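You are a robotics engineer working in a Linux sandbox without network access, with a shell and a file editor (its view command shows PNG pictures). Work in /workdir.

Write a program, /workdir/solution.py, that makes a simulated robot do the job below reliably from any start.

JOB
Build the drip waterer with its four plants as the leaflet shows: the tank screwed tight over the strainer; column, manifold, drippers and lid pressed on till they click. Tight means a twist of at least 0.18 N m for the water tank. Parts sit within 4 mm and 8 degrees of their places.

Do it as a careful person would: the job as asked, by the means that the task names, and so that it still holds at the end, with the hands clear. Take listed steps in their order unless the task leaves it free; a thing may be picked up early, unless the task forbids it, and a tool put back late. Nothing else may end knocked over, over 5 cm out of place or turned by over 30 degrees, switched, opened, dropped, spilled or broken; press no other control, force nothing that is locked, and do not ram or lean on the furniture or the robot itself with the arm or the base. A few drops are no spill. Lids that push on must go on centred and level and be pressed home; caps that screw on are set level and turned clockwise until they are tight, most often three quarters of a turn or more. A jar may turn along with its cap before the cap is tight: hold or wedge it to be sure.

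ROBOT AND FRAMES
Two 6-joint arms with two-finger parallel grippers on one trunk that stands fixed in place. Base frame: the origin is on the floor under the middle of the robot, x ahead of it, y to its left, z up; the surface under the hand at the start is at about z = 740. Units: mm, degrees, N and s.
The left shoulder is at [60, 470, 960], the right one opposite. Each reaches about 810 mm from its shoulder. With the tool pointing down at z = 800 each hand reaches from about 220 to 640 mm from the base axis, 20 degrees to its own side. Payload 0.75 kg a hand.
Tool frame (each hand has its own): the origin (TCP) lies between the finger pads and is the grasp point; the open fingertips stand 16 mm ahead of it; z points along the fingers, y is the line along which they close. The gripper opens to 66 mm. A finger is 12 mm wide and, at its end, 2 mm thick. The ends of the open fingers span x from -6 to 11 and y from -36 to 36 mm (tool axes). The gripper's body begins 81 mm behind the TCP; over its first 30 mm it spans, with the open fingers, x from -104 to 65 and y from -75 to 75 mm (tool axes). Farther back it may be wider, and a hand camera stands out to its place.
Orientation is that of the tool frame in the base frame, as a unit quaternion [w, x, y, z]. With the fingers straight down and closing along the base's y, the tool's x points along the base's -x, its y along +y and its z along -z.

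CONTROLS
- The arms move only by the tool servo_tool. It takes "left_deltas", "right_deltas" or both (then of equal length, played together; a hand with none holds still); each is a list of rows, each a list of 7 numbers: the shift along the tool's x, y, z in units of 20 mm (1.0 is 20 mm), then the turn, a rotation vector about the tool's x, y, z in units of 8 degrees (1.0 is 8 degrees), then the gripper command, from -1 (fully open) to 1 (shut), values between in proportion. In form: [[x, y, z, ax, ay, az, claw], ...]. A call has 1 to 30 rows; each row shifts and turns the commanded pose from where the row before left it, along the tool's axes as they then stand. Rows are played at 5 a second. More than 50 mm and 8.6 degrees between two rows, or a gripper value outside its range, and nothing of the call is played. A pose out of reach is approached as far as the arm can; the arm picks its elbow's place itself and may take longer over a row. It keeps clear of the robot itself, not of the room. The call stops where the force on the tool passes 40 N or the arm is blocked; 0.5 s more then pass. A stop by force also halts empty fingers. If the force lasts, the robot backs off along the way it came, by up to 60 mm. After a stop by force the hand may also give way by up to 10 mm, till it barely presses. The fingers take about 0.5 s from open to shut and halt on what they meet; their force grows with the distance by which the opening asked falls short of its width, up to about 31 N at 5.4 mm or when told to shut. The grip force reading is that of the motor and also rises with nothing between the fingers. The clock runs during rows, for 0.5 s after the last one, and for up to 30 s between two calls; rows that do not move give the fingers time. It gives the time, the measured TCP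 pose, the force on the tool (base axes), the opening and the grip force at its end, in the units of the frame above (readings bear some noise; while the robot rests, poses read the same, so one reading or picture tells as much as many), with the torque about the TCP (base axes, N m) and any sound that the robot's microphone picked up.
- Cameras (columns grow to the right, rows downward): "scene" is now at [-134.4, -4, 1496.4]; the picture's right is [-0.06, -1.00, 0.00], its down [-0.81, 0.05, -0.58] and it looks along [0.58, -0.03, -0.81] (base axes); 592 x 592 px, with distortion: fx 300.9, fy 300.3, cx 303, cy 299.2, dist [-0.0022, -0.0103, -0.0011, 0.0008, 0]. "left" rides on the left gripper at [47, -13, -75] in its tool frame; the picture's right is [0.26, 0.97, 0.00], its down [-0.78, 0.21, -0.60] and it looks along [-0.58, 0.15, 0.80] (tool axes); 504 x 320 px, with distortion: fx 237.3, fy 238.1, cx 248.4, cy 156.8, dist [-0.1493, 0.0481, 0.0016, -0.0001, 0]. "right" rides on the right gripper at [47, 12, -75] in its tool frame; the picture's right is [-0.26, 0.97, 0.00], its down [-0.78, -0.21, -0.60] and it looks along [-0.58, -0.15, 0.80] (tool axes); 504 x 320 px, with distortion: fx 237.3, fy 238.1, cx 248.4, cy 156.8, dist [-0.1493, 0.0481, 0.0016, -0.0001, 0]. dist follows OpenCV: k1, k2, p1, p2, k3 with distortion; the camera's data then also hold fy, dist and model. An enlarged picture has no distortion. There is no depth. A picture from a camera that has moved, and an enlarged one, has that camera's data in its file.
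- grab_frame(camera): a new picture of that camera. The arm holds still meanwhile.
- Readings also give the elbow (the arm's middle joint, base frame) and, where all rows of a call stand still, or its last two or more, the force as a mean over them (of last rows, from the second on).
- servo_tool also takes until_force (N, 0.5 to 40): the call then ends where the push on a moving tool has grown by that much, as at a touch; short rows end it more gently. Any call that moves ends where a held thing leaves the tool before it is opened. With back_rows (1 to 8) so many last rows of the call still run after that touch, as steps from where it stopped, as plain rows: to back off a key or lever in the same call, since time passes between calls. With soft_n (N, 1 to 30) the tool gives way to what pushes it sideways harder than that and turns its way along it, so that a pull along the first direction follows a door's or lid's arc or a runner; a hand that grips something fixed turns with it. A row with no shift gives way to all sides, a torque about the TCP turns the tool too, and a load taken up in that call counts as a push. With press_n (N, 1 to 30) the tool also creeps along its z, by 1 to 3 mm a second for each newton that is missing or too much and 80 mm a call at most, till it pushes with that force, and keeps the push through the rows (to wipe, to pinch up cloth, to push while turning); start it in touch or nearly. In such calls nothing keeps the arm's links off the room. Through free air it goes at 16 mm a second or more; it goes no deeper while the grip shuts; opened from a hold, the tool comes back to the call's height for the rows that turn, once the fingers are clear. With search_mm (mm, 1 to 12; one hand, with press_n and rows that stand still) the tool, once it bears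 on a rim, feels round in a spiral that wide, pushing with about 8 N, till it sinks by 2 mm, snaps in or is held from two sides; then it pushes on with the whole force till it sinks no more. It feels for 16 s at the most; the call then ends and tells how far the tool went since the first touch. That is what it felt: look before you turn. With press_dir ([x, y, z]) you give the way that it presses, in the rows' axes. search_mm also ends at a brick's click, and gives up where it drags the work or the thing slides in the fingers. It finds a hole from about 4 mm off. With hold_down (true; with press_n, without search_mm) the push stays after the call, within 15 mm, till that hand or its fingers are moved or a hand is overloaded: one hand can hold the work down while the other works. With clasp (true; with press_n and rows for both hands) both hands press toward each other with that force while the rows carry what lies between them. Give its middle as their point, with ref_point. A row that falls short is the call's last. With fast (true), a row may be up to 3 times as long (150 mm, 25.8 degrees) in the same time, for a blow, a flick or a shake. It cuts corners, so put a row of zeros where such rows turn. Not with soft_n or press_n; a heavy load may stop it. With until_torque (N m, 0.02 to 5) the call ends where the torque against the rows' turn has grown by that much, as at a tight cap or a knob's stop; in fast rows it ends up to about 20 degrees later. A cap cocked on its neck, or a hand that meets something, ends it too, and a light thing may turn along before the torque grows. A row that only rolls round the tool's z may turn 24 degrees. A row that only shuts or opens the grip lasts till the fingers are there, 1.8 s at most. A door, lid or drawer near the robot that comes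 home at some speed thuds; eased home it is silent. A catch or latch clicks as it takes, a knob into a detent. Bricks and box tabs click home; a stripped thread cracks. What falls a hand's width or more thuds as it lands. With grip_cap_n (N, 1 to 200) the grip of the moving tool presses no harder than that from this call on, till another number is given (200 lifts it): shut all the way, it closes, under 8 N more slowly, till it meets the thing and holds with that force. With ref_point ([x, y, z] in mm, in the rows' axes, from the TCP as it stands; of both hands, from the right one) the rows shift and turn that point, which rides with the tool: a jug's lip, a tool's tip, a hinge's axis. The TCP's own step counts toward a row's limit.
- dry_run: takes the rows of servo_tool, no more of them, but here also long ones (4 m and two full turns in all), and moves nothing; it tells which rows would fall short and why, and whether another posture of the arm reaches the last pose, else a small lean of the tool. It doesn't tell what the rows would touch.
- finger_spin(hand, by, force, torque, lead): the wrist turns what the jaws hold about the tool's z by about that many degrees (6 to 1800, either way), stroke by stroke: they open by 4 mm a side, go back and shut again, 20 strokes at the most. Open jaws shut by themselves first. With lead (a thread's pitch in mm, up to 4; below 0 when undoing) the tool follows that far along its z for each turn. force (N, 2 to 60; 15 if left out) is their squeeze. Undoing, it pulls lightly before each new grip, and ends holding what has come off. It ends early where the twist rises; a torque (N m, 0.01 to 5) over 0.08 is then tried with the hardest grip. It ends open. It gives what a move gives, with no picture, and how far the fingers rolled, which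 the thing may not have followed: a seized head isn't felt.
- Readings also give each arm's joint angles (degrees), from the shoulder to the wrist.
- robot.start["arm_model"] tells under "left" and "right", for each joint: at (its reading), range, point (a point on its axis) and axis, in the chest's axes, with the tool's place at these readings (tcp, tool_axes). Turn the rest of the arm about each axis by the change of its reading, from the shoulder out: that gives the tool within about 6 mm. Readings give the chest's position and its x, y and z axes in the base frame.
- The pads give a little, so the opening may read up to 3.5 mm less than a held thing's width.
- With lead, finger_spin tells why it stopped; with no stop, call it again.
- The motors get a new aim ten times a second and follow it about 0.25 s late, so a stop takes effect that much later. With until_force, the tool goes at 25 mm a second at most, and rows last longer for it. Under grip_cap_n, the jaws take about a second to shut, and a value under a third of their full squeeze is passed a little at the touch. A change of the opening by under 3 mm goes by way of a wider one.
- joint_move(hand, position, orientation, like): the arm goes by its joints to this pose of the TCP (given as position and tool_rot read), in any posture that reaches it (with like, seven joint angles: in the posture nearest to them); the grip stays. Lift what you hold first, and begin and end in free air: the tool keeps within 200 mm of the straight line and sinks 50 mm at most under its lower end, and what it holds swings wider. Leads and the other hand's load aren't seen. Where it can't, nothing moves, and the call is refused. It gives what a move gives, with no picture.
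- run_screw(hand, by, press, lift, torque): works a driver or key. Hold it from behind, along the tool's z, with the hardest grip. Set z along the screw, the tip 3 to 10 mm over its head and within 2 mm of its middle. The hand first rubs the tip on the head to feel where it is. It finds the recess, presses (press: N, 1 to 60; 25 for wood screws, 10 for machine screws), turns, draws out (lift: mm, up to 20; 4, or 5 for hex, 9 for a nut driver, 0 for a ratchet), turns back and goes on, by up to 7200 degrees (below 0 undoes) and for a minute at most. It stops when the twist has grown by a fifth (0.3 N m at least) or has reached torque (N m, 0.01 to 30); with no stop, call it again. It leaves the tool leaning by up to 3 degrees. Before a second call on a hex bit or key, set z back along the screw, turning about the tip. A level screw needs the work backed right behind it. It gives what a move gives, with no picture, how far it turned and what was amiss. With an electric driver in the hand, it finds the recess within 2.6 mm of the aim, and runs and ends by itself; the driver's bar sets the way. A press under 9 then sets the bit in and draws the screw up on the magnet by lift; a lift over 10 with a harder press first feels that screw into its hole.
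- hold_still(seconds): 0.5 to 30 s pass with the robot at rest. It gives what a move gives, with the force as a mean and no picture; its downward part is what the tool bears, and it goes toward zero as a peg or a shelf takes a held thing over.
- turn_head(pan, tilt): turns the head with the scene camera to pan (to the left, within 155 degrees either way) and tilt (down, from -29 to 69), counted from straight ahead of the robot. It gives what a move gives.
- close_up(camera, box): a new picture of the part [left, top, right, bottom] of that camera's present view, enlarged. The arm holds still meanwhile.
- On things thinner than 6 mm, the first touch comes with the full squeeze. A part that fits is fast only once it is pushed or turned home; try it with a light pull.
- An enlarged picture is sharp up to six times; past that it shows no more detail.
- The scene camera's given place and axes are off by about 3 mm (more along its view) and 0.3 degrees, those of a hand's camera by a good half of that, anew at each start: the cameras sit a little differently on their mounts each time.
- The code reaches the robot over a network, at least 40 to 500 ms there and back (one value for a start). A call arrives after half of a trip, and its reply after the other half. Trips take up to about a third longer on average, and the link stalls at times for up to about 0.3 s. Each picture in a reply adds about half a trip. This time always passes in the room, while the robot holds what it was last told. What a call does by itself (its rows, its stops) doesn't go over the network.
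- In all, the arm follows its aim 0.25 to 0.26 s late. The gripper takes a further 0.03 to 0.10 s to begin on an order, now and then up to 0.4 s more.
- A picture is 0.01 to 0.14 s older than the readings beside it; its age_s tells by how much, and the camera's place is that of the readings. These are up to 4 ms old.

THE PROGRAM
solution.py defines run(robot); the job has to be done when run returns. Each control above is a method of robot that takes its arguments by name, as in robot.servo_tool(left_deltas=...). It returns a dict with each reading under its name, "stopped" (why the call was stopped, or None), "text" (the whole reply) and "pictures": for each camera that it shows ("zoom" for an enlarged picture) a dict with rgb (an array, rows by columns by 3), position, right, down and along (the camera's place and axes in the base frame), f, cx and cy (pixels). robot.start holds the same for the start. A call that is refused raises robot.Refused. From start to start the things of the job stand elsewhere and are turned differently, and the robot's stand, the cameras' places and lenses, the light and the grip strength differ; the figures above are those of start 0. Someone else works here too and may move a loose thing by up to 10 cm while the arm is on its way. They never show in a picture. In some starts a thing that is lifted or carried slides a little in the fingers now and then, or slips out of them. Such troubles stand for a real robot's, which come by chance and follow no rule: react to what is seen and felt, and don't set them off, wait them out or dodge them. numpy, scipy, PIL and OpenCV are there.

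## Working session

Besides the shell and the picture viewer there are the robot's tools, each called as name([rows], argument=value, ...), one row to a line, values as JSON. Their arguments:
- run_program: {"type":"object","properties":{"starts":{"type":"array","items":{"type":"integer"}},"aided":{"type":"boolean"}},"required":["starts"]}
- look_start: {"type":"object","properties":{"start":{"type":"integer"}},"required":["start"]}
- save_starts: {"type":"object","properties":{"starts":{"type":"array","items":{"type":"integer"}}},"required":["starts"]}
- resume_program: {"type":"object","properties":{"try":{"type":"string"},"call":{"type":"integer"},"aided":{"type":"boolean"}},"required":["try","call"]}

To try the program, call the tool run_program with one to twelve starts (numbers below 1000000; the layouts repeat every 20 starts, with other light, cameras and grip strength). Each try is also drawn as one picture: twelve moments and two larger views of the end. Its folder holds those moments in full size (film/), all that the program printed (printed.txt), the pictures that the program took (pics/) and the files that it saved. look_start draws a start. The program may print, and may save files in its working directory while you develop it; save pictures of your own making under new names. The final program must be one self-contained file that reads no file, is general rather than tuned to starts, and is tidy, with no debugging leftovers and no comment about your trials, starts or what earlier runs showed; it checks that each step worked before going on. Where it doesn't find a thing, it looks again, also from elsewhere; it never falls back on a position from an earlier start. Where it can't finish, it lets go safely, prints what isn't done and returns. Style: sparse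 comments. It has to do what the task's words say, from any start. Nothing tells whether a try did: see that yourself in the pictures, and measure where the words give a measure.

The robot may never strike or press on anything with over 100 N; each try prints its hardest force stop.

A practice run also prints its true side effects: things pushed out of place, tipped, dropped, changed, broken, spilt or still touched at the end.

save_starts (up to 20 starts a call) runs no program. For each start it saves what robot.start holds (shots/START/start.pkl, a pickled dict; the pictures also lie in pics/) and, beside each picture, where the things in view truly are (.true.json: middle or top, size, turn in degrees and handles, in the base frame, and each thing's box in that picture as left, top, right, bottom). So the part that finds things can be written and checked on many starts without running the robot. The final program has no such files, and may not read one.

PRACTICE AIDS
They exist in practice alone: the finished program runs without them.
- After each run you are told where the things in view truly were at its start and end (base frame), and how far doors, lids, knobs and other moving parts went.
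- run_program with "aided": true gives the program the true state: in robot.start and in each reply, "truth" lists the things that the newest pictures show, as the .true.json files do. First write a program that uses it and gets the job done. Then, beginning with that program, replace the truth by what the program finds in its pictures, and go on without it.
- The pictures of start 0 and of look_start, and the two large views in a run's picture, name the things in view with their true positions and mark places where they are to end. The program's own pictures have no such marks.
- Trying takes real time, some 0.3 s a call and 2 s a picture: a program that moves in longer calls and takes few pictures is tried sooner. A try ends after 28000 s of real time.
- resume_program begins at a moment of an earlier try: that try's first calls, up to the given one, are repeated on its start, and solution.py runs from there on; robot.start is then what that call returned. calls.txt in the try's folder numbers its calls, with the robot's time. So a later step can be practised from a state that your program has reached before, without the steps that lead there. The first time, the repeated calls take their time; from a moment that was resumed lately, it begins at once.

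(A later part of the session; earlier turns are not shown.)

run_program(starts=[0], aided=true)

```text
start 0: the program ran to its end; ended at 15 s after 20 calls; force stops 0; side effects: none; picture: runs/002_start0/film.png
truly, at the start (base frame, mm): potted jade plant middle [479.0, 347.0, 783.0], turned -89.0 degrees; potted jade plant middle [480.0, 267.0, 783.0], turned -89.0 degrees; potted jade plant middle [579.0, 348.0, 783.0], turned -89.0 degrees; potted jade plant middle [580.0, 268.0, 783.0], turned -89.0 degrees; yellow strainer middle [411.0, -424.0, 778.0], turned -84.0 degrees; square column middle [531.0, 192.0, 797.0], turned -89.0 degrees; cross manifold middle [558.0, -348.0, 768.0], turned -84.0 degrees; red dripper middle [390.0, -225.0, 772.0], turned -84.0 degrees; red dripper middle [395.0, -275.0, 772.0], turned -84.0 degrees; red dripper middle [400.0, -324.0, 772.0], turned -84.0 degrees; red dripper middle [405.0, -374.0, 772.0], turned -84.0 degrees; water tank middle [599.0, -203.0, 789.0], turned -84.0 degrees; tank lid middle [479.0, -216.0, 763.0], turned -84.0 degrees; waterer parts board middle [510.0, -313.0, 758.0], turned -84.0 degrees; waterer base middle [525.0, -15.0, 757.0], turned -90.0 degrees; waterer pot board middle [530.0, 267.0, 754.0], turned -89.0 degrees
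truly, at the end (base frame, mm): potted jade plant middle [479.0, 347.0, 783.0], turned -89.0 degrees; potted jade plant middle [480.0, 267.0, 783.0], turned -89.0 degrees; potted jade plant middle [579.0, 348.0, 783.0], turned -89.0 degrees; potted jade plant middle [580.0, 268.0, 783.0], turned -89.0 degrees; yellow strainer middle [411.0, -424.0, 778.0], turned -84.0 degrees; square column middle [531.0, 192.0, 797.0], turned -89.0 degrees; cross manifold middle [558.0, -348.0, 768.0], turned -84.0 degrees; red dripper middle [390.0, -225.0, 772.0], turned -84.0 degrees; red dripper middle [395.0, -275.0, 772.0], turned -84.0 degrees; red dripper middle [400.0, -324.0, 772.0], turned -84.0 degrees; red dripper middle [405.0, -374.0, 772.0], turned -84.0 degrees; water tank middle [599.0, -203.0, 789.0], turned -84.0 degrees; tank lid middle [479.0, -216.0, 763.0], turned -84.0 degrees; waterer parts board middle [510.0, -313.0, 758.0], turned -84.0 degrees; waterer pot board middle [530.0, 267.0, 754.0], turned -89.0 degrees
'rgb': (592, 592, 3)}
leaf13 {'position': array([-1.2660e+02, -2.0000e-01,  1.5075e+03]), 'right': array([-0.0015, -1.    ,  0.    ]), 'down': array([-0.72  ,  0.0011, -0.694 ]), 'along': array([ 0.694, -0.001, -0.72 ]), 'f': 4043.3, 'cx': -187.8, 'cy': 970.8, 'age_s': 0.022, 'rgb': (592, 592, 3)}
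leaf20 {'position': array([-1.2660e+02, -2.0000e-01,  1.5075e+03]), 'right': array([-0.0015, -1.    ,  0.    ]), 'down': array([-0.72  ,  0.0011, -0.694 ]), 'along': array([ 0.694, -0.001, -0.72 ]), 'f': 3709.4, 'cx': 579.9, 'cy': 607.1, 'age_s': 0.052, 'rgb': (592, 592, 3)}
leaf21 {'position': array([-1.2660e+02, -2.0000e-01,  1.5075e+03]), 'right': array([-0.0015, -1.    ,  0.    ]), 'down': array([-0.72  ,  0.0011, -0.694 ]), 'along': array([ 0.694, -0.001, -0.72 ]), 'f': 3709.4, 'cx': 36.8, 'cy': 607.1, 'age_s': 0.025, 'rgb': (592, 592, 3)}
base {'position': array([-1.2660e+02, -2.0000e-01,  1.5075e+03]), 'right': array([-0.0015, -1.    ,  0.    ]), 'down': array([-0.72  ,  0.0011, -0.694 ]), 'along': array([ 0.694, -0.001, -0.72 ]), 'f': 1974.3, 'cx': 269.9, 'cy': 198.2, 'age_s': 0.028, 'rgb': (592, 592, 3)}
pots {'position': array([-1.2660e+02, -2.0000e-01,  1.5075e+03]), 'right': array([-0.0015, -1.    ,  0.    ]), 'down': array([-0.72  ,  0.0011, -0.694 ]), 'along': array([ 0.694, -0.001, -0.72 ]), 'f': 1775.0, 'cx': 780.6, 'cy': 225.4, 'age_s': 0.051, 'rgb': (592, 592, 3)}
parts {'position': array([-1.2660e+02, -2.0000e-01,  1.5075e+03]), 'right': array([-0.0015, -1.    ,  0.    ]), 'down': array([-0.72  ,  0.0011, -0.694 ]), 'along': array([ 0.694, -0.001, -0.72 ]), 'f': 1430.8, 'cx': -161.0, 'cy': 219.9, 'age_s': 0.034, 'rgb': (592, 592, 3)}
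man {'position': array([-1.2660e+02, -2.0000e-01,  1.5075e+03]), 'right': array([-0.0015, -1.    ,  0.    ]), 'down': array([-0.72  ,  0.0011, -0.694 ]), 'along': array([ 0.694, -0.001, -0.72 ]), 'f': 2959.9, 'cx': -717.3, 'cy': 238.2, 'age_s': 0.031, 'rgb': (592, 592, 3)}
tank {'position': array([-1.2660e+02, -2.0000e-01,  1.5075e+03]), 'right': array([-0.0015, -1.    ,  0.    ]), 'down': array([-0.72  ,  0.0011, -0.694 ]), 'along': array([ 0.694, -0.001, -0.72 ]), 'f': 4394.9, 'cx': -565.7, 'cy': 400.8, 'age_s': 0.037, 'rgb': (592, 592, 3)}
drip {'position': array([-1.2660e+02, -2.0000e-01,  1.5075e+03]), 'right': array([-0.0015, -1.    ,  0.    ]), 'down': array([-0.72  ,  0.0011, -0.694 ]), 'along': array([ 0.694, -0.001, -0.72 ]), 'f': 4394.9, 'cx': -1661.6, 'cy': -303.2, 'age_s': 0.023, 'rgb': (592, 592, 3)}
```

```bash
cd /workdir; ls runs/002_start0 runs/002_start0/*/ | head -90 | tr '\n' ' '; head -c 5000 runs/002_start0/printed.txt | cut -c1-400; cat runs/002_start0/calls.txt | head -5 | cut -c1-200
cat > mont.py <<'EOF'
import sys
from PIL import Image, ImageDraw
def mont(files,out,cols=3,w=None,label=True):
    ims=[Image.open(f).convert('RGB') if isinstance(f,str) else Image.fromarray(f) for f in files]
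    if w: ims=[i.resize((w,int(i.height*w/i.width)),Image.LANCZOS) for i in ims]
    W=max(i.width for i in ims);H=max(i.height for i in ims)
    M=Image.new('RGB',(W*cols,H*((len(ims)+cols-1)//cols)))
    for k,i in enumerate(ims):
        M.paste(i,((k%cols)*W,(k//cols)*H))
        if label and isinstance(files[k],str): ImageDraw.Draw(M).text(((k%cols)*W+2,(k//cols)*H+2),files[k].split('/')[-1],fill=(255,0,255))
    M.save(out)
if __name__=='__main__':
    mont(sys.argv[4:],sys.argv[1],int(sys.argv[2]),int(sys.argv[3]) or None)
EOF
```

```text
runs/002_start0: base.png calls.txt drip.png film film.png leaf.png leaf00.png leaf01.png leaf02.png leaf03.png leaf10.png leaf11.png leaf12.png leaf13.png leaf20.png leaf21.png man.png parts.png pics pots.png printed.txt solution.py tank.png  runs/002_start0/film/: 00_0s.png 01_0s.png 02_5s.png 03_5s.png 04_5s.png 05_5s.png 06_11s.png 07_11s.png 08_11s.png 09_11s.png 10_15s.png 11_15s.png  runs/002_start0/pics/: 000_left.json 000_left.png 000_right.json 000_right.png 000_scene.json 000_scene.png 003_scene.json 003_scene.png 004_zoom.json 004_zoom.png 005_zoom.json 005_zoom.png 006_zoom.json 006_zoom.png 007_zoom.json 007_zoom.png 008_zoom.json 008_zoom.png 009_zoom.json 009_zoom.png 010_zoom.json 010_zoom.png 011_zoom.json 011_zoom.png 012_zoom.json 012_zoom.png 013_zoom.json 013_zoom.png 015_zoom.json 015_zoom.png 016_zoom.json 016_zoom.png 017_zoom.json 017_zoom.png 018_zoom.json 018_zoom.png 019_zoom.json 019_zoom.png 020_zoom.json 020_zoom.png 021_zoom.json 021_zoom.png time: 3.6
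left_position: [328.2, 478.3, 1000.0]
left_tool_rot: [-0.004, 0.002, 1.0, -0.004]
left_force: [3.3, -0.7, 6.1]
left_torque: [0.04, 0.44, 0.04]
left_finger_gap: 66.1
left_grasp_force: 0.1
left_joint angles: [-2.0, -15.4, 0.0, 118.1, 0.3, 77.9, -2.3]
left_elbow: [37.9, 469.0, 1265.0]
right_position: [330.8, -518.8, 995.0]
right_tool_rot: [-0.011, -0.002, 1.0, 0.004]
right_force: [11.2, -1.1, 2.2]
right_torque: [0.01, 0.38, 0.0]
right_finger_gap: 66.1
right_grasp_force: 0.1
right_joint angles: [-10.4, -13.4, 0.0, 117.1, 0.2, 77.7, -10.6]
right_elbow: [48.8, -467.9, 1266.0]
left joints allow a turn about the tool's z of: [170.0, -170.0]
right joints allow a turn about the tool's z of: [180.0, -160.0]
chest position: [-0.1, 0.0, 960.1]
chest axes: [[1.0, 0.0, 0.0], [0.0, 1.0, 0.0], [0.0, 0.0, 1.0]]
head pan, tilt: [-3.2, 54.4]
dict_keys(['stopped', 'text', 'time', 'left_position', 'left_tool_rot', 'left_force', 'left_torque', 'left_finger_gap', 'left_grasp_force', 'left_joint angles', 'left_elbow', 'right_position', 'right_tool_rot', 'right_force', 'right_torque', 'right_finger_gap', 'right_grasp_force', 'right_joint angles', 'right_elbow', "left joints allow a turn about the tool's z of", "right joints allow a turn abo
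time: 5.0
left_position: [328.5, 479.3, 999.5]
left_tool_rot: [-0.004, 0.001, 1.0, -0.004]
left_force: [3.0, -1.1, 6.4]
left_torque: [0.06, 0.43, 0.03]
left_finger_gap: 66.1
left_grasp_force: 0.1
left_joint angles: [-2.2, -15.4, 0.0, 118.1, 0.4, 77.9, -2.5]
left_elbow: [37.9, 469.0, 1265.0]
right_position: [330.4, -519.7, 994.7]
right_tool_rot: [-0.011, -0.001, 1.0, 0.004]
right_force: [11.7, -1.6, 3.3]
right_torque: [-0.04, 0.34, -0.01]
right_finger_gap: 66.1
right_grasp_force: 0.0
right_joint angles: [-10.6, -13.4, 0.0, 117.2, 0.2, 77.6, -10.8]
right_elbow: [48.0, -468.1, 1266.2]
chest position: [-0.1, 0.0, 960.1]
chest axes: [[1.0, 0.0, 0.0], [0.0, 1.0, 0.0], [0.0, 0.0, 1.0]]
head pan, tilt: [-0.1, 46.1] dict_keys([])
taken dict_keys(['stopped', 'text', 'taken', 'truth', 'pictures'])
leaf {'position': array([-1.2660e+02, -2.0000e-01,  1.5075e+03]), 'right': array([-0.0015, -1.    ,  0.    ]), 'down': array([-0.72  ,  0.0011, -0.694 ]), 'along': array([ 0.694, -0.001, -0.72 ]), 'f': 1269.1, 'cx': 300.3, 'cy': 507.9, 'age_s': 0.048, 'rgb': (592, 592, 3)}
4.22 times; it has an f, cx and cy of its own dict_keys(['stopped', 'text', '4.22 times; it has an f, cx and cy of its own', 'truth', 'pictures'])
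leaf00 {'position': array([-1.2660e+02, -2.0000e-01,  1.5075e+03]), 'right': array([-0.0015, -1.    ,  0.    ]), 'down': array([-0.72  ,  0.0011, -0.694 ]), 'along': array([ 0.694, -0.001, -0.72 ]), 'f': 4035.2, 'cx': 805.8, 'cy': 1292.7, 'age_s': 0.021, 'rgb': (592, 592, 3)}
leaf10 {'position': array([-1.2660e+02, -2.0000e-01,  1.5075e+03]), 'right': array([-0.0015, -1.    ,  0.    ]), 'down': array([-0.72  ,  0.0011, -0.694 ]), 'along': array([ 0.694, -0.001, -0.72 ]), 'f': 4043.3, 'cx': 806.8, 'cy': 957.7, 'age_s': 0.047, 'rgb': (592, 592, 3)}
leaf01 {'position': array([-1.2660e+02, -2.0000e-01,  1.5075e+03]), 'right': array([-0.0015, -1.    ,  0.    ]), 'down': array([-0.72  ,  0.0011, -0.694 ]), 'along': array([ 0.694, -0.001, -0.72 ]), 'f': 4043.3, 'cx': 484.1, 'cy': 1294.0, 'age_s': 0.04, 'rgb': (592, 592, 3)}
leaf11 {'position': array([-1.2660e+02, -2.0000e-01,  1.5075e+03]), 'right': array([-0.0015, -1.    ,  0.    ]), 'down': array([-0.72  ,  0.0011, -0.694 ]), 'along': array([ 0.694, -0.001, -0.72 ]), 'f': 4043.3, 'cx': 484.1, 'cy': 957.7, 'age_s': 0.037, 'rgb': (592, 592, 3)}
leaf02 {'position': array([-1.2660e+02, -2.0000e-01,  1.5075e+03]), 'right': array([-0.0015, -1.    ,  0.    ]), 'down': array([-0.72  ,  0.0011, -0.694 ]), 'along': array([ 0.694, -0.001, -0.72 ]), 'f': 4043.3, 'cx': 134.9, 'cy': 1294.0, 'age_s': 0.043, 'rgb': (592, 592, 3)}
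leaf12 {'position': array([-1.2660e+02, -2.0000e-01,  1.5075e+03]), 'right': array([-0.0015, -1.    ,  0.    ]), 'down': array([-0.72  ,  0.0011, -0.694 ]), 'along': array([ 0.694, -0.001, -0.72 ]), 'f': 4043.3, 'cx': 134.9, 'cy': 972.0, 'age_s': 0.023, 'rgb': (592, 592, 3)}
leaf03 {'position': array([-1.2660e+02, -2.0000e-01,  1.5075e+03]), 'right': array([-0.0015, -1.    ,  0.    ]), 'down': array([-0.72  ,  0.0011, -0.694 ]), 'along': array([ 0.694, -0.001, -0.72 ]), 'f': 4043.3, 'cx': -187.8, 'cy': 1294.0, 'age_s': 0.039, 'rgb': (592, 592, 3)}
leaf13 {'position': array([-1.2660e+02, -2.0000e-01,  1.5075e+03]), 'right': array([-0.0015, -1.    ,  0.    ]), 'down': array([-0.72  ,  0.0011, -0.694 ]), 'along': array([ 0.694, -0.001, -0.72 ]), 'f': 4043.3, 'cx': -187.8, 'cy': 970.8, 'age_s': 0.022, 'rgb': (592, 592, 3)}
leaf20 {'position': array([-1.2660e+02, -2.0000e-01,  1.5075e+03]), 'right': array([-0.0015, -1.    ,  0.    ]), 'down': array([-0.72  ,  0.0011, -0.694 ]), 'along': array([ 0.694, -0.001, -0.72 ]), 'f': 3709.4, 'cx':
1 3.6 s servo_tool
2 5.0 s turn_head
3 5.2 s grab_frame
4 5.6 s close_up
5 6.2 s close_up
```

```bash
cd /workdir/runs/002_start0; python3 ../../mont.py ../../v/a.png 4 450 leaf0?.png leaf1?.png leaf2?.png leaf.png; python3 ../../mont.py ../../v/b.png 3 0 base.png pots.png parts.png man.png tank.png drip.png
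```

```text
(no output)
```

View /workdir/v/a.png

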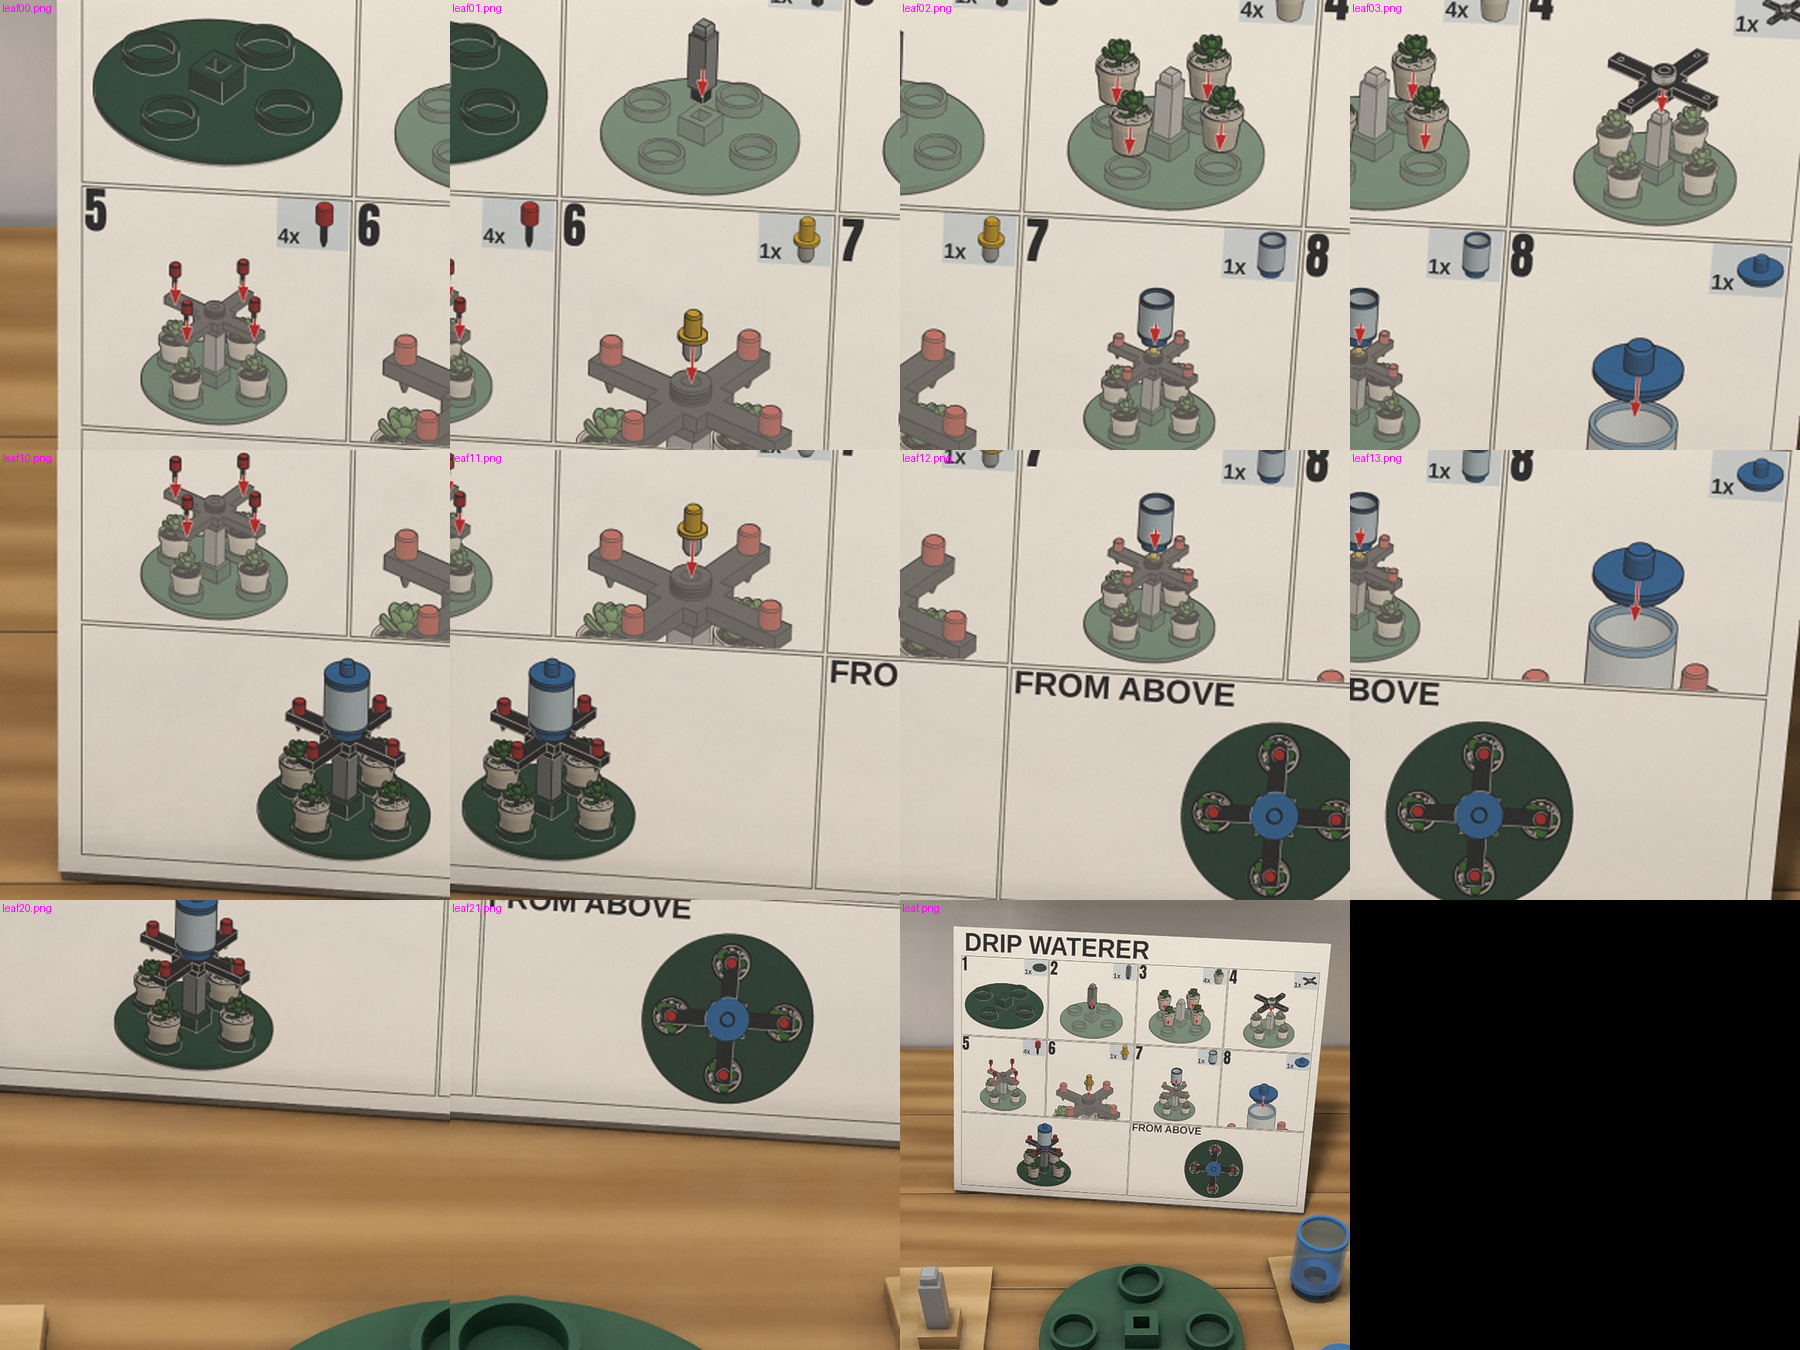

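View /workdir/v/b.png

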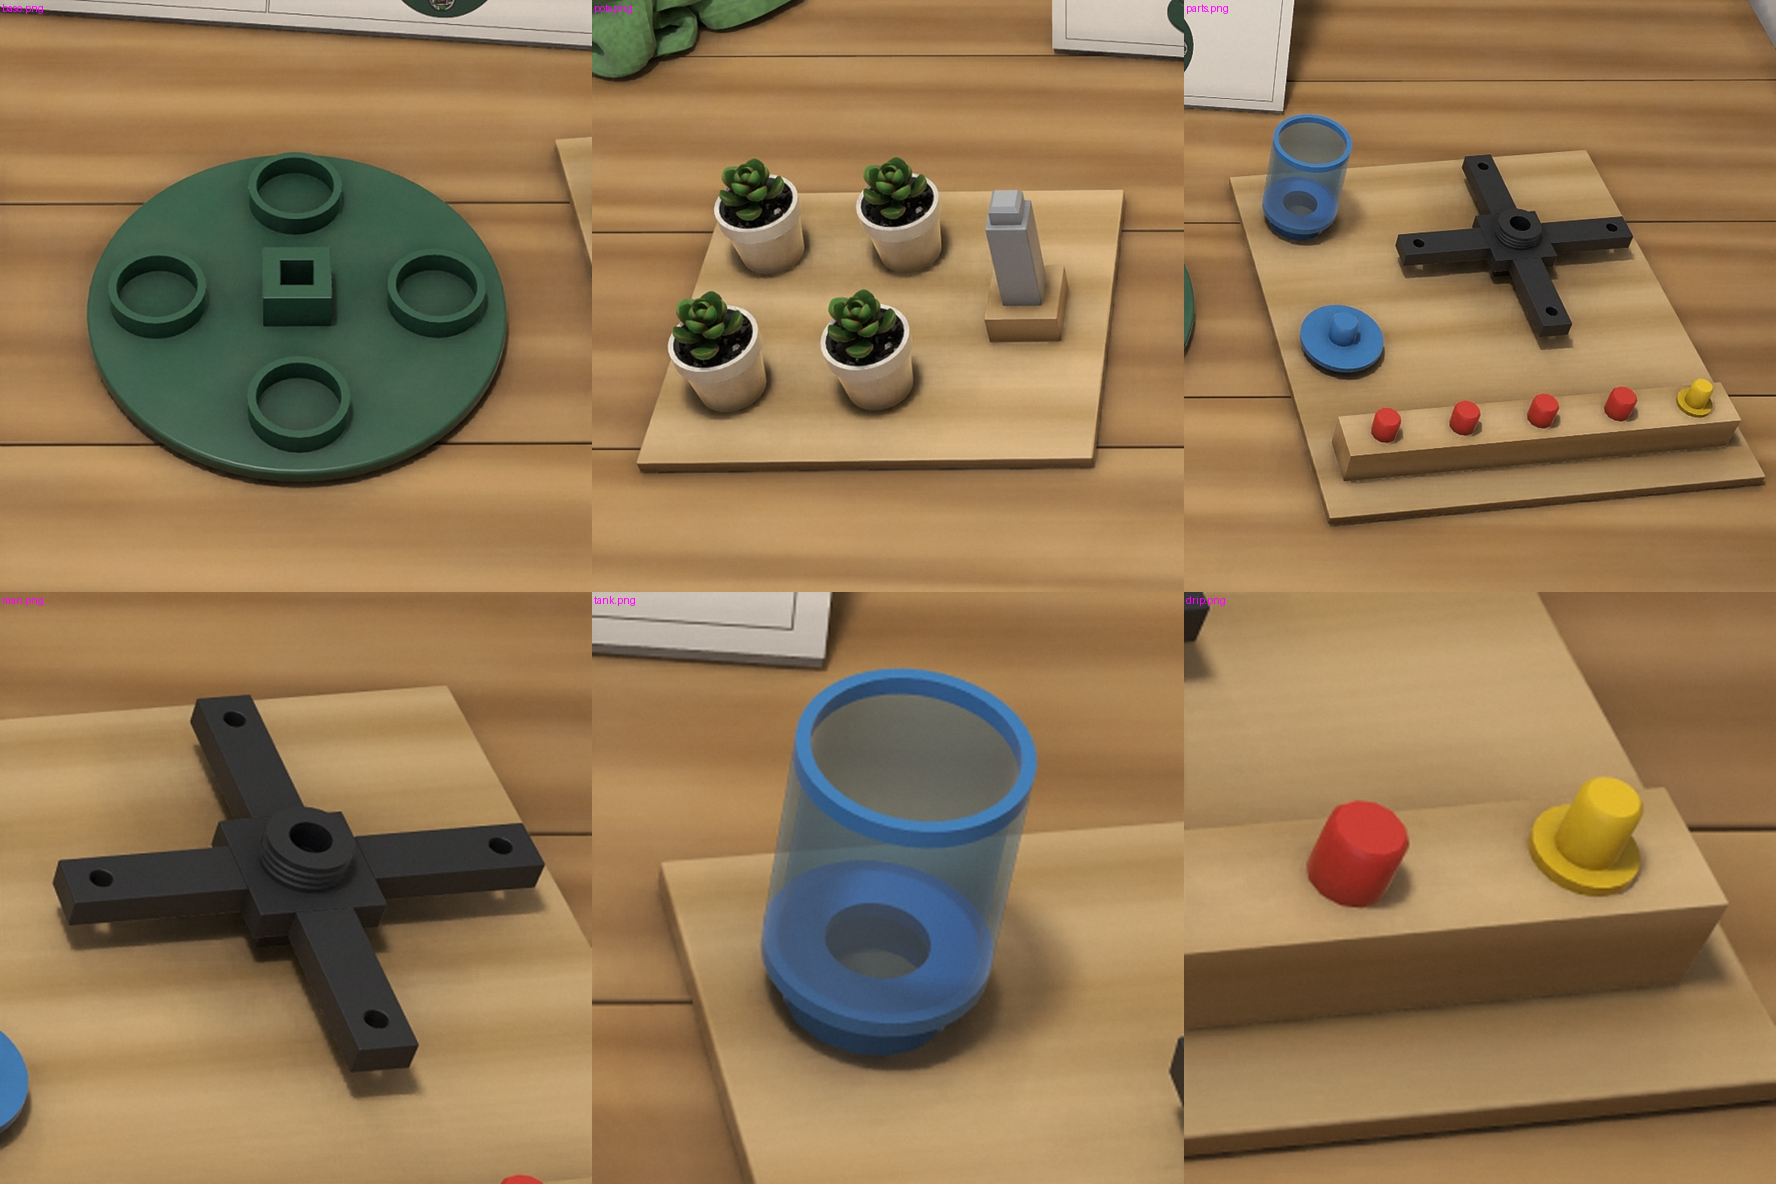

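```bash
cd /workdir; cat > solution.py <<'EOF'
import numpy as np, pickle, time
from scipy.spatial.transform import Rotation as Rot
def R_of(q): return Rot.from_quat([q[1],q[2],q[3],q[0]]).as_matrix()
D=np.diag([-1.,1,-1])
def run(robot):
    s=robot.start
    t0=time.time()
    def rows(h,tgt,n):
        R=R_of(s[h+'_tool_rot']); d=R.T@(np.array(tgt)-s[h+'_position'])/n/20
        return [[*map(float,d),0,0,0,-1]]*n
    def show(tag,r):
        rv=Rot.from_matrix(R_of(r['right_tool_rot'])@D.T).as_rotvec(degrees=True)
        print(tag,r['time'],r['right_position'],rv.round(1),r['right_force'],r['right_joint angles'],r['stopped'] or '')
    r=robot.servo_tool(left_deltas=rows('left',[330,480,1000],15),right_deltas=rows('right',[525,-15,900],15)); show('go',r)
    for i in range(2): r=robot.hold_still(seconds=1); show('hold',r)
    print(r['text'])
    for i in range(3): r=robot.servo_tool(right_deltas=[[0,0,0,0,0,0,-1]]); show('zero',r)
    for ax in range(3):
        for sg in [1]*5+[-1]*7:
            d=[0,0,0,0,0,0,-1]; d[ax]=sg*0.05*D[ax,ax]
            r=robot.servo_tool(right_deltas=[d]); show(f'{"xyz"[ax]}{sg:+d}',r)
    print(robot.dry_run(right_deltas=[[0,0,-8,0,0,0,-1],[0,10,0,0,0,0,-1]])['text'])
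    print(time.time()-t0)
    import os; print(os.cpu_count())
    t=time.time(); a=np.random.rand(600,600); [a@a for _ in range(10)]; print(time.time()-t)
EOF
```

```text
(no output)
```

run_program(starts=[0])

```text
start 0: the program ran to its end; ended at 45 s after 43 calls; force stops 0; side effects: none; picture: runs/003_start0/film.png
truly, at the start (base frame, mm): potted jade plant middle [479.0, 347.0, 783.0], turned -89.0 degrees; potted jade plant middle [480.0, 267.0, 783.0], turned -89.0 degrees; potted jade plant middle [579.0, 348.0, 783.0], turned -89.0 degrees; potted jade plant middle [580.0, 268.0, 783.0], turned -89.0 degrees; yellow strainer middle [411.0, -424.0, 778.0], turned -84.0 degrees; square column middle [531.0, 192.0, 797.0], turned -89.0 degrees; cross manifold middle [558.0, -348.0, 768.0], turned -84.0 degrees; red dripper middle [390.0, -225.0, 772.0], turned -84.0 degrees; red dripper middle [395.0, -275.0, 772.0], turned -84.0 degrees; red dripper middle [400.0, -324.0, 772.0], turned -84.0 degrees; red dripper middle [405.0, -374.0, 772.0], turned -84.0 degrees; water tank middle [599.0, -203.0, 789.0], turned -84.0 degrees; tank lid middle [479.0, -216.0, 763.0], turned -84.0 degrees; waterer parts board middle [510.0, -313.0, 758.0], turned -84.0 degrees; waterer base middle [525.0, -15.0, 757.0], turned -90.0 degrees; waterer pot board middle [530.0, 267.0, 754.0], turned -89.0 degrees
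truly, at the end (base frame, mm): potted jade plant middle [479.0, 347.0, 783.0], turned -89.0 degrees; potted jade plant middle [480.0, 267.0, 783.0], turned -89.0 degrees; potted jade plant middle [579.0, 348.0, 783.0], turned -89.0 degrees; potted jade plant middle [580.0, 268.0, 783.0], turned -89.0 degrees; yellow strainer middle [411.0, -424.0, 778.0], turned -84.0 degrees; square column middle [531.0, 192.0, 797.0], turned -89.0 degrees; cross manifold middle [558.0, -348.0, 768.0], turned -84.0 degrees; red dripper middle [390.0, -225.0, 772.0], turned -84.0 degrees; red dripper middle [395.0, -275.0, 772.0], turned -84.0 degrees; red dripper middle [400.0, -324.0, 772.0], turned -84.0 degrees; red dripper middle [405.0, -374.0, 772.0], turned -84.0 degrees; water tank middle [599.0, -203.0, 789.0], turned -84.0 degrees; tank lid middle [479.0, -216.0, 763.0], turned -84.0 degrees; waterer base middle [525.0, -15.0, 757.0], turned -90.0 degrees; waterer parts board middle [510.0, -313.0, 758.0], turned -84.0 degrees; waterer pot board middle [530.0, 267.0, 754.0], turned -89.0 degrees
4.9 [480.7, -75.2, 932.4] [-0.5  0.2  0. ] [-16.6, -16.7, -3.2] [43.2, 57.5, 0.0, 20.7, -0.2, 102.3, 43.2] 
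y+1 25.9 [481.4, -74.1, 933.4] [-0.3  0.2  0. ] [-12.1, -12.6, -1.7] [43.3, 59.1, 0.0, 17.4, -0.2, 103.9, 43.2] 
y-1 26.9 [480.4, -74.7, 922.0] [-1.3  1.   0. ] [10.3, 9.2, 0.5] [43.3, 59.7, 0.0, 18.5, -0.2, 103.5, 43.2] 
y-1 27.9 [479.6, -75.2, 914.1] [-1.7  1.5  0. ] [14.4, 12.9, 0.4] [43.3, 59.6, 0.0, 20.1, -0.2, 102.6, 43.2] 
y-1 28.9 [478.8, -76.2, 909.7] [-2.1  1.9  0. ] [21.8, 20.2, 0.0] [43.3, 59.4, 0.0, 21.4, -0.2, 102.0, 43.2] 
y-1 29.8 [477.8, -77.0, 909.8] [-1.9  1.9  0. ] [22.9, 23.3, 1.2] [43.3, 58.0, 0.0, 24.1, -0.2, 100.6, 43.2] 
y-1 30.8 [477.4, -77.4, 910.3] [-1.9  1.9  0. ] [23.9, 23.5, 1.5] [43.3, 57.6, 0.0, 25.0, -0.2, 100.2, 43.2] 
y-1 31.9 [476.7, -78.7, 910.5] [-1.9  1.9 -0.1] [17.1, 16.5, -1.0] [43.3, 56.7, 0.0, 26.6, -0.2, 99.5, 43.2] 
y-1 32.9 [477.0, -79.5, 909.5] [-2.1  1.9 -0.1] [25.3, 25.6, 1.0] [43.2, 56.4, 0.0, 27.3, -0.2, 99.1, 43.2] 
z+1 33.9 [477.3, -80.1, 909.9] [-1.9  1.9 -0.1] [10.5, 9.9, -4.7] [43.1, 56.2, 0.0, 27.6, -0.2, 98.9, 43.1] 
z+1 35.0 [478.2, -79.6, 917.6] [-1.6  1.4 -0.1] [4.7, 6.1, -2.4] [43.1, 56.1, 0.0, 26.3, -0.2, 99.8, 43.1] 
z+1 36.0 [478.0, -79.8, 917.8] [-1.6  1.5 -0.1] [-6.2, -5.6, -6.9] [43.1, 56.1, 0.0, 26.4, -0.2, 99.8, 43.1] 
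z+1 37.0 [478.0, -80.0, 919.8] [-1.6  1.4 -0.1] [-6.6, -5.3, -6.7] [43.1, 56.0, 0.0, 26.1, -0.2, 100.0, 43.1] 
z+1 37.9 [477.8, -80.1, 921.1] [-1.5  1.4 -0.1] [-7.8, -6.4, -7.4] [43.1, 56.0, 0.0, 25.9, -0.2, 100.2, 43.1] 
z-1 38.9 [478.8, -79.3, 926.1] [-1.3  1.  -0.1] [-11.3, -10.4, -6.0] [43.1, 55.9, 0.0, 25.1, -0.2, 100.6, 43.1] 
z-1 39.9 [479.0, -79.2, 925.8] [-1.3  1.  -0.1] [13.9, 13.8, 4.6] [43.1, 56.0, 0.0, 25.0, -0.2, 100.5, 43.1] 
z-1 40.8 [479.1, -79.3, 922.8] [-1.3  1.1 -0.1] [15.5, 15.0, 3.8] [43.1, 56.0, 0.0, 25.6, -0.2, 100.1, 43.1] 
z-1 41.8 [478.8, -79.5, 919.5] [-1.4  1.1 -0.1] [17.8, 16.2, 3.8] [43.1, 56.0, 0.0, 26.1, -0.2, 99.8, 43.1] 
z-1 42.7 [478.3, -80.2, 914.6] [-1.7  1.6 -0.1] [21.2, 20.5, 3.0] [43.0, 56.1, 0.0, 27.0, -0.2, 99.3, 43.1] 
z-1 43.7 [478.3, -80.2, 914.0] [-1.7  1.6 -0.1] [16.6, 15.7, 1.6] [43.0, 56.0, 0.0, 27.2, -0.2, 99.1, 43.1] 
z-1 44.6 [478.0, -80.4, 909.2] [-1.9  1.8 -0.2] [24.9, 23.6, 2.5] [43.0, 56.1, 0.0, 28.0, -0.2, 98.5, 43.1] 
right hand would fall short: row 1, 2 (row 1: the arm is stretched; short by 137.0 mm and 0.0 degrees; no clear posture reaches the last pose from here)
23.757806301116943
2
0.0522005558013916
```

```bash
cd /workdir; head -c 4800 $(ls -d runs/*/ | tail -1)printed.txt
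```

```text
go 3.0 [486.1, -78.6, 934.3] [-0.3  0.2  0. ] [-9.3, -8.2, -0.2] [42.6, 60.2, 0.0, 15.1, -0.2, 105.2, 42.6] 
hold 4.8 [486.0, -78.4, 934.1] [-0.3  0.2  0. ] [-5.7, -6.4, 1.2] [42.7, 60.2, 0.0, 15.1, -0.2, 105.1, 42.6] 
hold 6.5 [485.9, -78.2, 934.0] [-0.3  0.2  0. ] [-4.7, -5.3, 1.4] [42.7, 60.2, 0.0, 15.1, -0.2, 105.1, 42.6] 
time: 6.5
left_position: [318.8, 403.5, 1008.7]
left_tool_rot: [-0.012, 0.001, 1.0, 0.0]
left_force: [9.3, -2.5, 3.9]
left_mean force: [9.83, -3.36, 2.82]
left_torque: [0.16, 0.33, -0.01]
left_finger_gap: 66.1
left_grasp_force: 0.1
left_joint angles: [14.2, -15.5, 0.0, 116.3, 0.3, 80.6, 14.0]
left_elbow: [37.9, 476.0, 1265.0]
right_position: [485.9, -78.2, 934.0]
right_tool_rot: [-0.002, 0.0, 1.0, -0.003]
right_force: [-4.7, -5.3, 1.4]
right_mean force: [-5.05, -5.69, 1.24]
right_torque: [0.15, -0.12, 0.02]
right_finger_gap: 66.1
right_grasp_force: 0.0
right_joint angles: [42.7, 60.2, 0.0, 15.1, -0.2, 105.1, 42.6]
right_elbow: [273.0, -273.0, 1057.1]
chest position: [-0.1, 0.0, 960.1]
chest axes: [[1.0, 0.0, 0.0], [0.0, 1.0, 0.0], [0.0, 0.0, 1.0]]
head pan, tilt: [-3.2, 54.4]
zero 7.5 [485.9, -78.1, 933.9] [-0.3  0.2  0. ] [-5.2, -4.6, 1.2] [42.7, 60.2, 0.0, 15.1, -0.2, 105.1, 42.6] 
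zero 8.4 [485.8, -78.1, 933.8] [-0.3  0.2  0. ] [-3.9, -5.0, 1.7] [42.7, 60.2, 0.0, 15.1, -0.2, 105.1, 42.6] 
zero 9.4 [485.7, -78.1, 933.5] [-0.3  0.2  0. ] [-4.2, -4.3, 1.4] [42.7, 60.2, 0.0, 15.1, -0.2, 105.1, 42.6] 
x+1 10.4 [485.7, -78.0, 933.5] [-0.3  0.2  0. ] [-6.4, -6.1, 1.1] [42.7, 60.4, 0.0, 14.8, -0.2, 105.3, 42.6] 
x+1 11.4 [485.7, -77.9, 933.5] [-0.3  0.2  0. ] [-6.7, -6.4, 0.2] [42.7, 60.5, 0.0, 14.6, -0.2, 105.4, 42.6] 
x+1 12.3 [485.7, -77.9, 933.5] [-0.3  0.2  0. ] [-6.0, -5.2, 1.2] [42.7, 60.5, 0.0, 14.5, -0.2, 105.4, 42.6] 
x+1 13.3 [485.8, -77.9, 933.4] [-0.3  0.2  0. ] [-5.6, -5.4, 0.8] [42.7, 60.5, 0.0, 14.5, -0.2, 105.4, 42.6] 
x+1 14.2 [485.8, -77.9, 933.4] [-0.3  0.2  0. ] [-5.1, -5.5, 2.5] [42.7, 60.7, 0.0, 14.2, -0.2, 105.5, 42.6] 
x-1 15.2 [485.9, -77.9, 933.4] [-0.3  0.2  0. ] [-4.0, -3.6, 1.8] [42.7, 60.9, 0.0, 13.8, -0.2, 105.8, 42.6] 
x-1 16.1 [485.8, -78.0, 933.2] [-0.3  0.2  0. ] [-2.2, -3.4, 2.0] [42.7, 60.4, 0.0, 14.8, -0.2, 105.2, 42.6] 
x-1 17.1 [484.2, -79.4, 914.1] [-1.7  1.6  0. ] [14.2, 12.2, -0.9] [42.7, 60.5, 0.0, 18.4, -0.2, 103.5, 42.6] 
x-1 18.1 [483.0, -80.2, 910.1] [-1.9  1.8  0. ] [20.7, 17.7, -0.3] [42.7, 59.8, 0.0, 20.5, -0.2, 102.5, 42.7] 
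x-1 19.0 [482.2, -79.7, 909.8] [-1.9  1.8 -0.1] [22.9, 20.4, 0.3] [42.8, 59.1, 0.0, 22.0, -0.2, 101.7, 42.7] 
x-1 20.0 [480.9, -79.8, 909.5] [-1.9  1.8 -0.1] [22.5, 21.6, 1.0] [42.9, 58.6, 0.0, 23.1, -0.2, 101.2, 42.8] 
x-1 20.9 [480.0, -79.6, 909.0] [-1.9  1.8 -0.1] [24.3, 22.2, 1.0] [43.0, 58.1, 0.0, 24.2, -0.2, 100.6, 42.9] 
y+1 21.9 [479.9, -79.6, 909.1] [-1.9  1.8 -0.1] [23.4, 20.6, 0.8] [43.0, 58.0, 0.0, 24.2, -0.2, 100.6, 42.9] 
y+1 23.0 [480.2, -76.5, 922.2] [-1.1  0.9  0. ] [-10.6, -10.9, -4.7] [43.2, 57.7, 0.0, 22.3, -0.2, 101.4, 43.1] 
y+1 24.0 [480.7, -75.9, 926.7] [-0.8  0.6  0. ] [-12.8, -13.0, -4.1] [43.2, 57.6, 0.0, 21.6, -0.2, 101.8, 43.2] 
y+1 24.9 [480.7, -75.2, 932.4] [-0.5  0.2  0. ] [-16.6, -16.7, -3.2] [43.2, 57.5, 0.0, 20.7, -0.2, 102.3, 43.2] 
y+1 25.9 [481.4, -74.1, 933.4] [-0.3  0.2  0. ] [-12.1, -12.6, -1.7] [43.3, 59.1, 0.0, 17.4, -0.2, 103.9, 43.2] 
y-1 26.9 [480.4, -74.7, 922.0] [-1.3  1.   0. ] [10.3, 9.2, 0.5] [43.3, 59.7, 0.0, 18.5, -0.2, 103.5, 43.2] 
y-1 27.9 [479.6, -75.2, 914.1] [-1.7  1.5  0. ] [14.4, 12.9, 0.4] [43.3, 59.6, 0.0, 20.1, -0.2, 102.6, 43.2] 
y-1 28.9 [478.8, -76.2, 909.7] [-2.1  1.9  0. ] [21.8, 20.2, 0.0] [43.3, 59.4, 0.0, 21.4, -0.2, 102.0, 43.2] 
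y-1 29.8 [477.8, -77.0, 909.8] [-1.9  1.9  0. ] [22.9, 23.3, 1.2] [43.3, 58.0, 0.0, 24.1, -0.2, 100.6, 43.2] 
y-1 30.8 [477.4, -77.4, 910.3] [-1.9  1.9  0. ] [23.9, 23.5, 1.5] [43.3, 57.6, 0.0, 25.0, -0.2, 100.2, 43.2] 
y-1 31.9 [476.7, -78.7, 910.5] [-1.9  1.9 -0.1] [17.1, 16.5, -1.0] [43.3, 56.7, 0.0, 26.6, -0.2, 99.5, 43.2] 
y-1 32.9 [477.0, -79.5, 909.5] [-2.1  1.9 -0.1] [25.3, 25.6, 1.0] [43.2, 56.4, 0.0, 27.3, -0.2, 99.1, 43.2] 
z+1 33.9 [477.3, -80.1, 909.9] [-1.9  1.9 -0.1] [10.5, 9.9, -4.7] [43.1, 56.2, 0.0, 27.6, -0.2, 98.9, 43.1] 
z+1 35.0 [478.2, -79.6, 917.6] [-1.6  1.4 -0.1] [4.7, 6.1, -2.4] [43.1, 56.1, 0.0, 26.3, -0.2, 99.8, 43.1] 
z+1 36.0 [478.0, -79.8, 917.8] [-1.6  1.5 -0.1] [-6.2, -5.6, -6.9] [43.1, 56.1, 0.0, 26.4, -0.2, 99.8, 43.1] 
z+1 37.0 [478.0, -80.0, 919.8] [-1.6  1.4 -0.1] [-6.6, -5.3, -6.7] [43.1, 56.0, 0.0, 26.1, -0.2, 100.0, 43.1] 
z+1 37.9 [477.8, -80.1, 921.1] [-1.5  1.4 -0.1] [-7.8, -6.4, -7.4] [43.1, 56.0, 0.0, 25.9, -0.2, 100.2, 43.1] 
z-1 38.9 [478.8, -79.3, 926.1] [-1.3  1.  -0.1] [-11.3, -10.4, -6.0] [43.1, 55.9, 0.0, 25.1, -0.2, 100.6, 43.1] 
z-1 39.9 [479.0, -79.2, 925.8] [-1.3  1.
```

```bash
cd /workdir; mkdir -p src; cat > src/x_head.py <<'EOF'
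import numpy as np, pickle, time, cv2
from scipy.spatial.transform import Rotation as Rot
def R_of(q): return Rot.from_quat([q[1],q[2],q[3],q[0]]).as_matrix()
def rv(R): return Rot.from_matrix(R).as_rotvec()
def Rv(v): return Rot.from_rotvec(v).as_matrix()
def lean(az,t):
    return Rot.from_euler('ZY',[az,-t],degrees=True).as_matrix()@np.diag([-1.,1,-1])
SH={'left':np.array([60,470,960.]),'right':np.array([60,-470,960.])}
def radial(h,p): return np.degrees(np.arctan2(p[1]-SH[h][1],p[0]-SH[h][0]))
def proj(p,P):
    d=np.array(P)-p['position']; z=d@p['along']
    return p['cx']+p['f']*(d@p['right'])/z, p['cy']+p['f']*(d@p['down'])/z
class X:
    def __init__(s,robot):
        s.robot=robot; s.r=robot.start; s.log=[]; s.pics=[]; s.out=open('log.txt','w')
        s.p={h:np.array(s.r[h+'_position'],float) for h in SH}
        s.R={h:R_of(s.r[h+'_tool_rot']) for h in SH}
        s.g={h:-1. for h in SH}
        s.rec('start',s.r)
    def rec(s,tag,r):
        s.r=r
        s.log.append(dict(tag=tag,r={k:v for k,v in r.items() if k!='pictures'},p={h:s.p[h].copy() for h in SH},R={h:s.R[h].copy() for h in SH}))
        if r['stopped']: print(tag,r['stopped'],file=s.out)
    def rows(s,h,p,R,n,g):
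        p0,R0=s.p[h],s.R[h]; w=rv(R0.T@R)/n; out=[]
        for i in range(n):
            out.append([*map(float,(R0@Rv(w*i)).T@(p-p0)/n/20),*map(float,np.degrees(w)/8),float(g)])
        s.p[h],s.R[h],s.g[h]=p,R,g
        return out
    def go(s,h,p=None,R=None,g=None,step=25,tag='go',still=0,n=None,**kw):
        p=s.p[h] if p is None else np.array(p,float); R=s.R[h] if R is None else R; g=s.g[h] if g is None else g
        n=n or int(max(1,np.ceil(np.linalg.norm(p-s.p[h])/step),np.ceil(np.degrees(np.linalg.norm(rv(s.R[h].T@R)))/6)))
        rows=s.rows(h,p,R,n,g)+[[0,0,0,0,0,0,float(g)]]*still
        for i in range(0,len(rows),30):
            r=s.robot.servo_tool(**{h+'_deltas':rows[i:i+30]},**kw)
        s.rec(tag,r); s.show(h,tag); return r
    def show(s,h,tag):
        r=s.r
        print(tag,r['time'],r[h+'_position'],'err',(r[h+'_position']-s.p[h]).round(1),np.degrees(rv(R_of(r[h+'_tool_rot'])@s.R[h].T)).round(1),r[h+'_force'],r[h+'_torque'],r[h+'_finger_gap'],file=s.out)
    def pic(s,cam,box=None,tag=''):
        if box is None: r=s.robot.grab_frame(camera=cam); p=r['pictures'][cam]
        else: r=s.robot.close_up(camera=cam,box=[int(b) for b in box]); p=r['pictures']['zoom']
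        s.pics.append(dict(cam=cam,tag=tag,pic=p,i=len(s.log)-1,truth=r.get('truth'),box=box)); return p
    def save(s):
        pickle.dump((s.log,s.pics),open('log.pkl','wb')); s.out.close()
def run(robot):
    x=X(robot); t=time.time()
    try: main(x,robot)
    finally: x.save(); print('real',time.time()-t)
EOF
cat src/x_head.py > solution.py; cat >> solution.py <<'EOF'
def main(x,robot):
    x.go('left',[330,480,1000])
    P=np.array([525,-15,880.]); h='right'
    x.go(h,P,lean(radial(h,P),50))
    for t in [1,1,5]: x.rec('hold',robot.hold_still(seconds=t)); x.show(h,'hold')
    for i in range(2): x.go(h,tag='zero')
    a=np.radians(radial(h,P))
    for nm,d in [('rad',[np.cos(a),np.sin(a),0]),('tan',[-np.sin(a),np.cos(a),0]),('z',[0,0,1])]:
        for sg in [1]*6+[-1]*8:
            x.go(h,x.p[h]+2*sg*np.array(d),tag=f'{nm}{sg:+d}')
    for d in [[0,0,40],[0,0,-40],[0,0,-30],[0,0,30],[-30,30,0],[30,-30,0]]:
        x.go(h,x.p[h]+d,tag=str(d)); x.go(h,tag='zero')
EOF
```

```text
(no output)
```

run_program(starts=[0], aided=true)

```text
start 0: the program ran to its end; ended at 71 s after 61 calls; force stops 0; side effects: none; picture: runs/004_start0/film.png
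truly, at the start (base frame, mm): potted jade plant middle [479.0, 347.0, 783.0], turned -89.0 degrees; potted jade plant middle [480.0, 267.0, 783.0], turned -89.0 degrees; potted jade plant middle [579.0, 348.0, 783.0], turned -89.0 degrees; potted jade plant middle [580.0, 268.0, 783.0], turned -89.0 degrees; yellow strainer middle [411.0, -424.0, 778.0], turned -84.0 degrees; square column middle [531.0, 192.0, 797.0], turned -89.0 degrees; cross manifold middle [558.0, -348.0, 768.0], turned -84.0 degrees; red dripper middle [390.0, -225.0, 772.0], turned -84.0 degrees; red dripper middle [395.0, -275.0, 772.0], turned -84.0 degrees; red dripper middle [400.0, -324.0, 772.0], turned -84.0 degrees; red dripper middle [405.0, -374.0, 772.0], turned -84.0 degrees; water tank middle [599.0, -203.0, 789.0], turned -84.0 degrees; tank lid middle [479.0, -216.0, 763.0], turned -84.0 degrees; waterer parts board middle [510.0, -313.0, 758.0], turned -84.0 degrees; waterer base middle [525.0, -15.0, 757.0], turned -90.0 degrees; waterer pot board middle [530.0, 267.0, 754.0], turned -89.0 degrees
truly, at the end (base frame, mm): potted jade plant middle [479.0, 347.0, 783.0], turned -89.0 degrees; potted jade plant middle [480.0, 267.0, 783.0], turned -89.0 degrees; potted jade plant middle [579.0, 348.0, 783.0], turned -89.0 degrees; potted jade plant middle [580.0, 268.0, 783.0], turned -89.0 degrees; yellow strainer middle [411.0, -424.0, 778.0], turned -84.0 degrees; square column middle [531.0, 192.0, 797.0], turned -89.0 degrees; cross manifold middle [558.0, -348.0, 768.0], turned -84.0 degrees; red dripper middle [390.0, -225.0, 772.0], turned -84.0 degrees; red dripper middle [395.0, -275.0, 772.0], turned -84.0 degrees; red dripper middle [400.0, -324.0, 772.0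], turned -84.0 degrees; red dripper middle [405.0, -374.0, 772.0], turned -84.0 degrees; water tank middle [599.0, -203.0, 789.0], turned -84.0 degrees; tank lid middle [479.0, -216.0, 763.0], turned -84.0 degrees; waterer base middle [525.0, -15.0, 757.0], turned -90.0 degrees; waterer pot board middle [530.0, 267.0, 754.0], turned -89.0 degrees; waterer leaflet middle [839.0, -10.0, 873.0], turned -96.0 degrees
real 38.05732488632202
```

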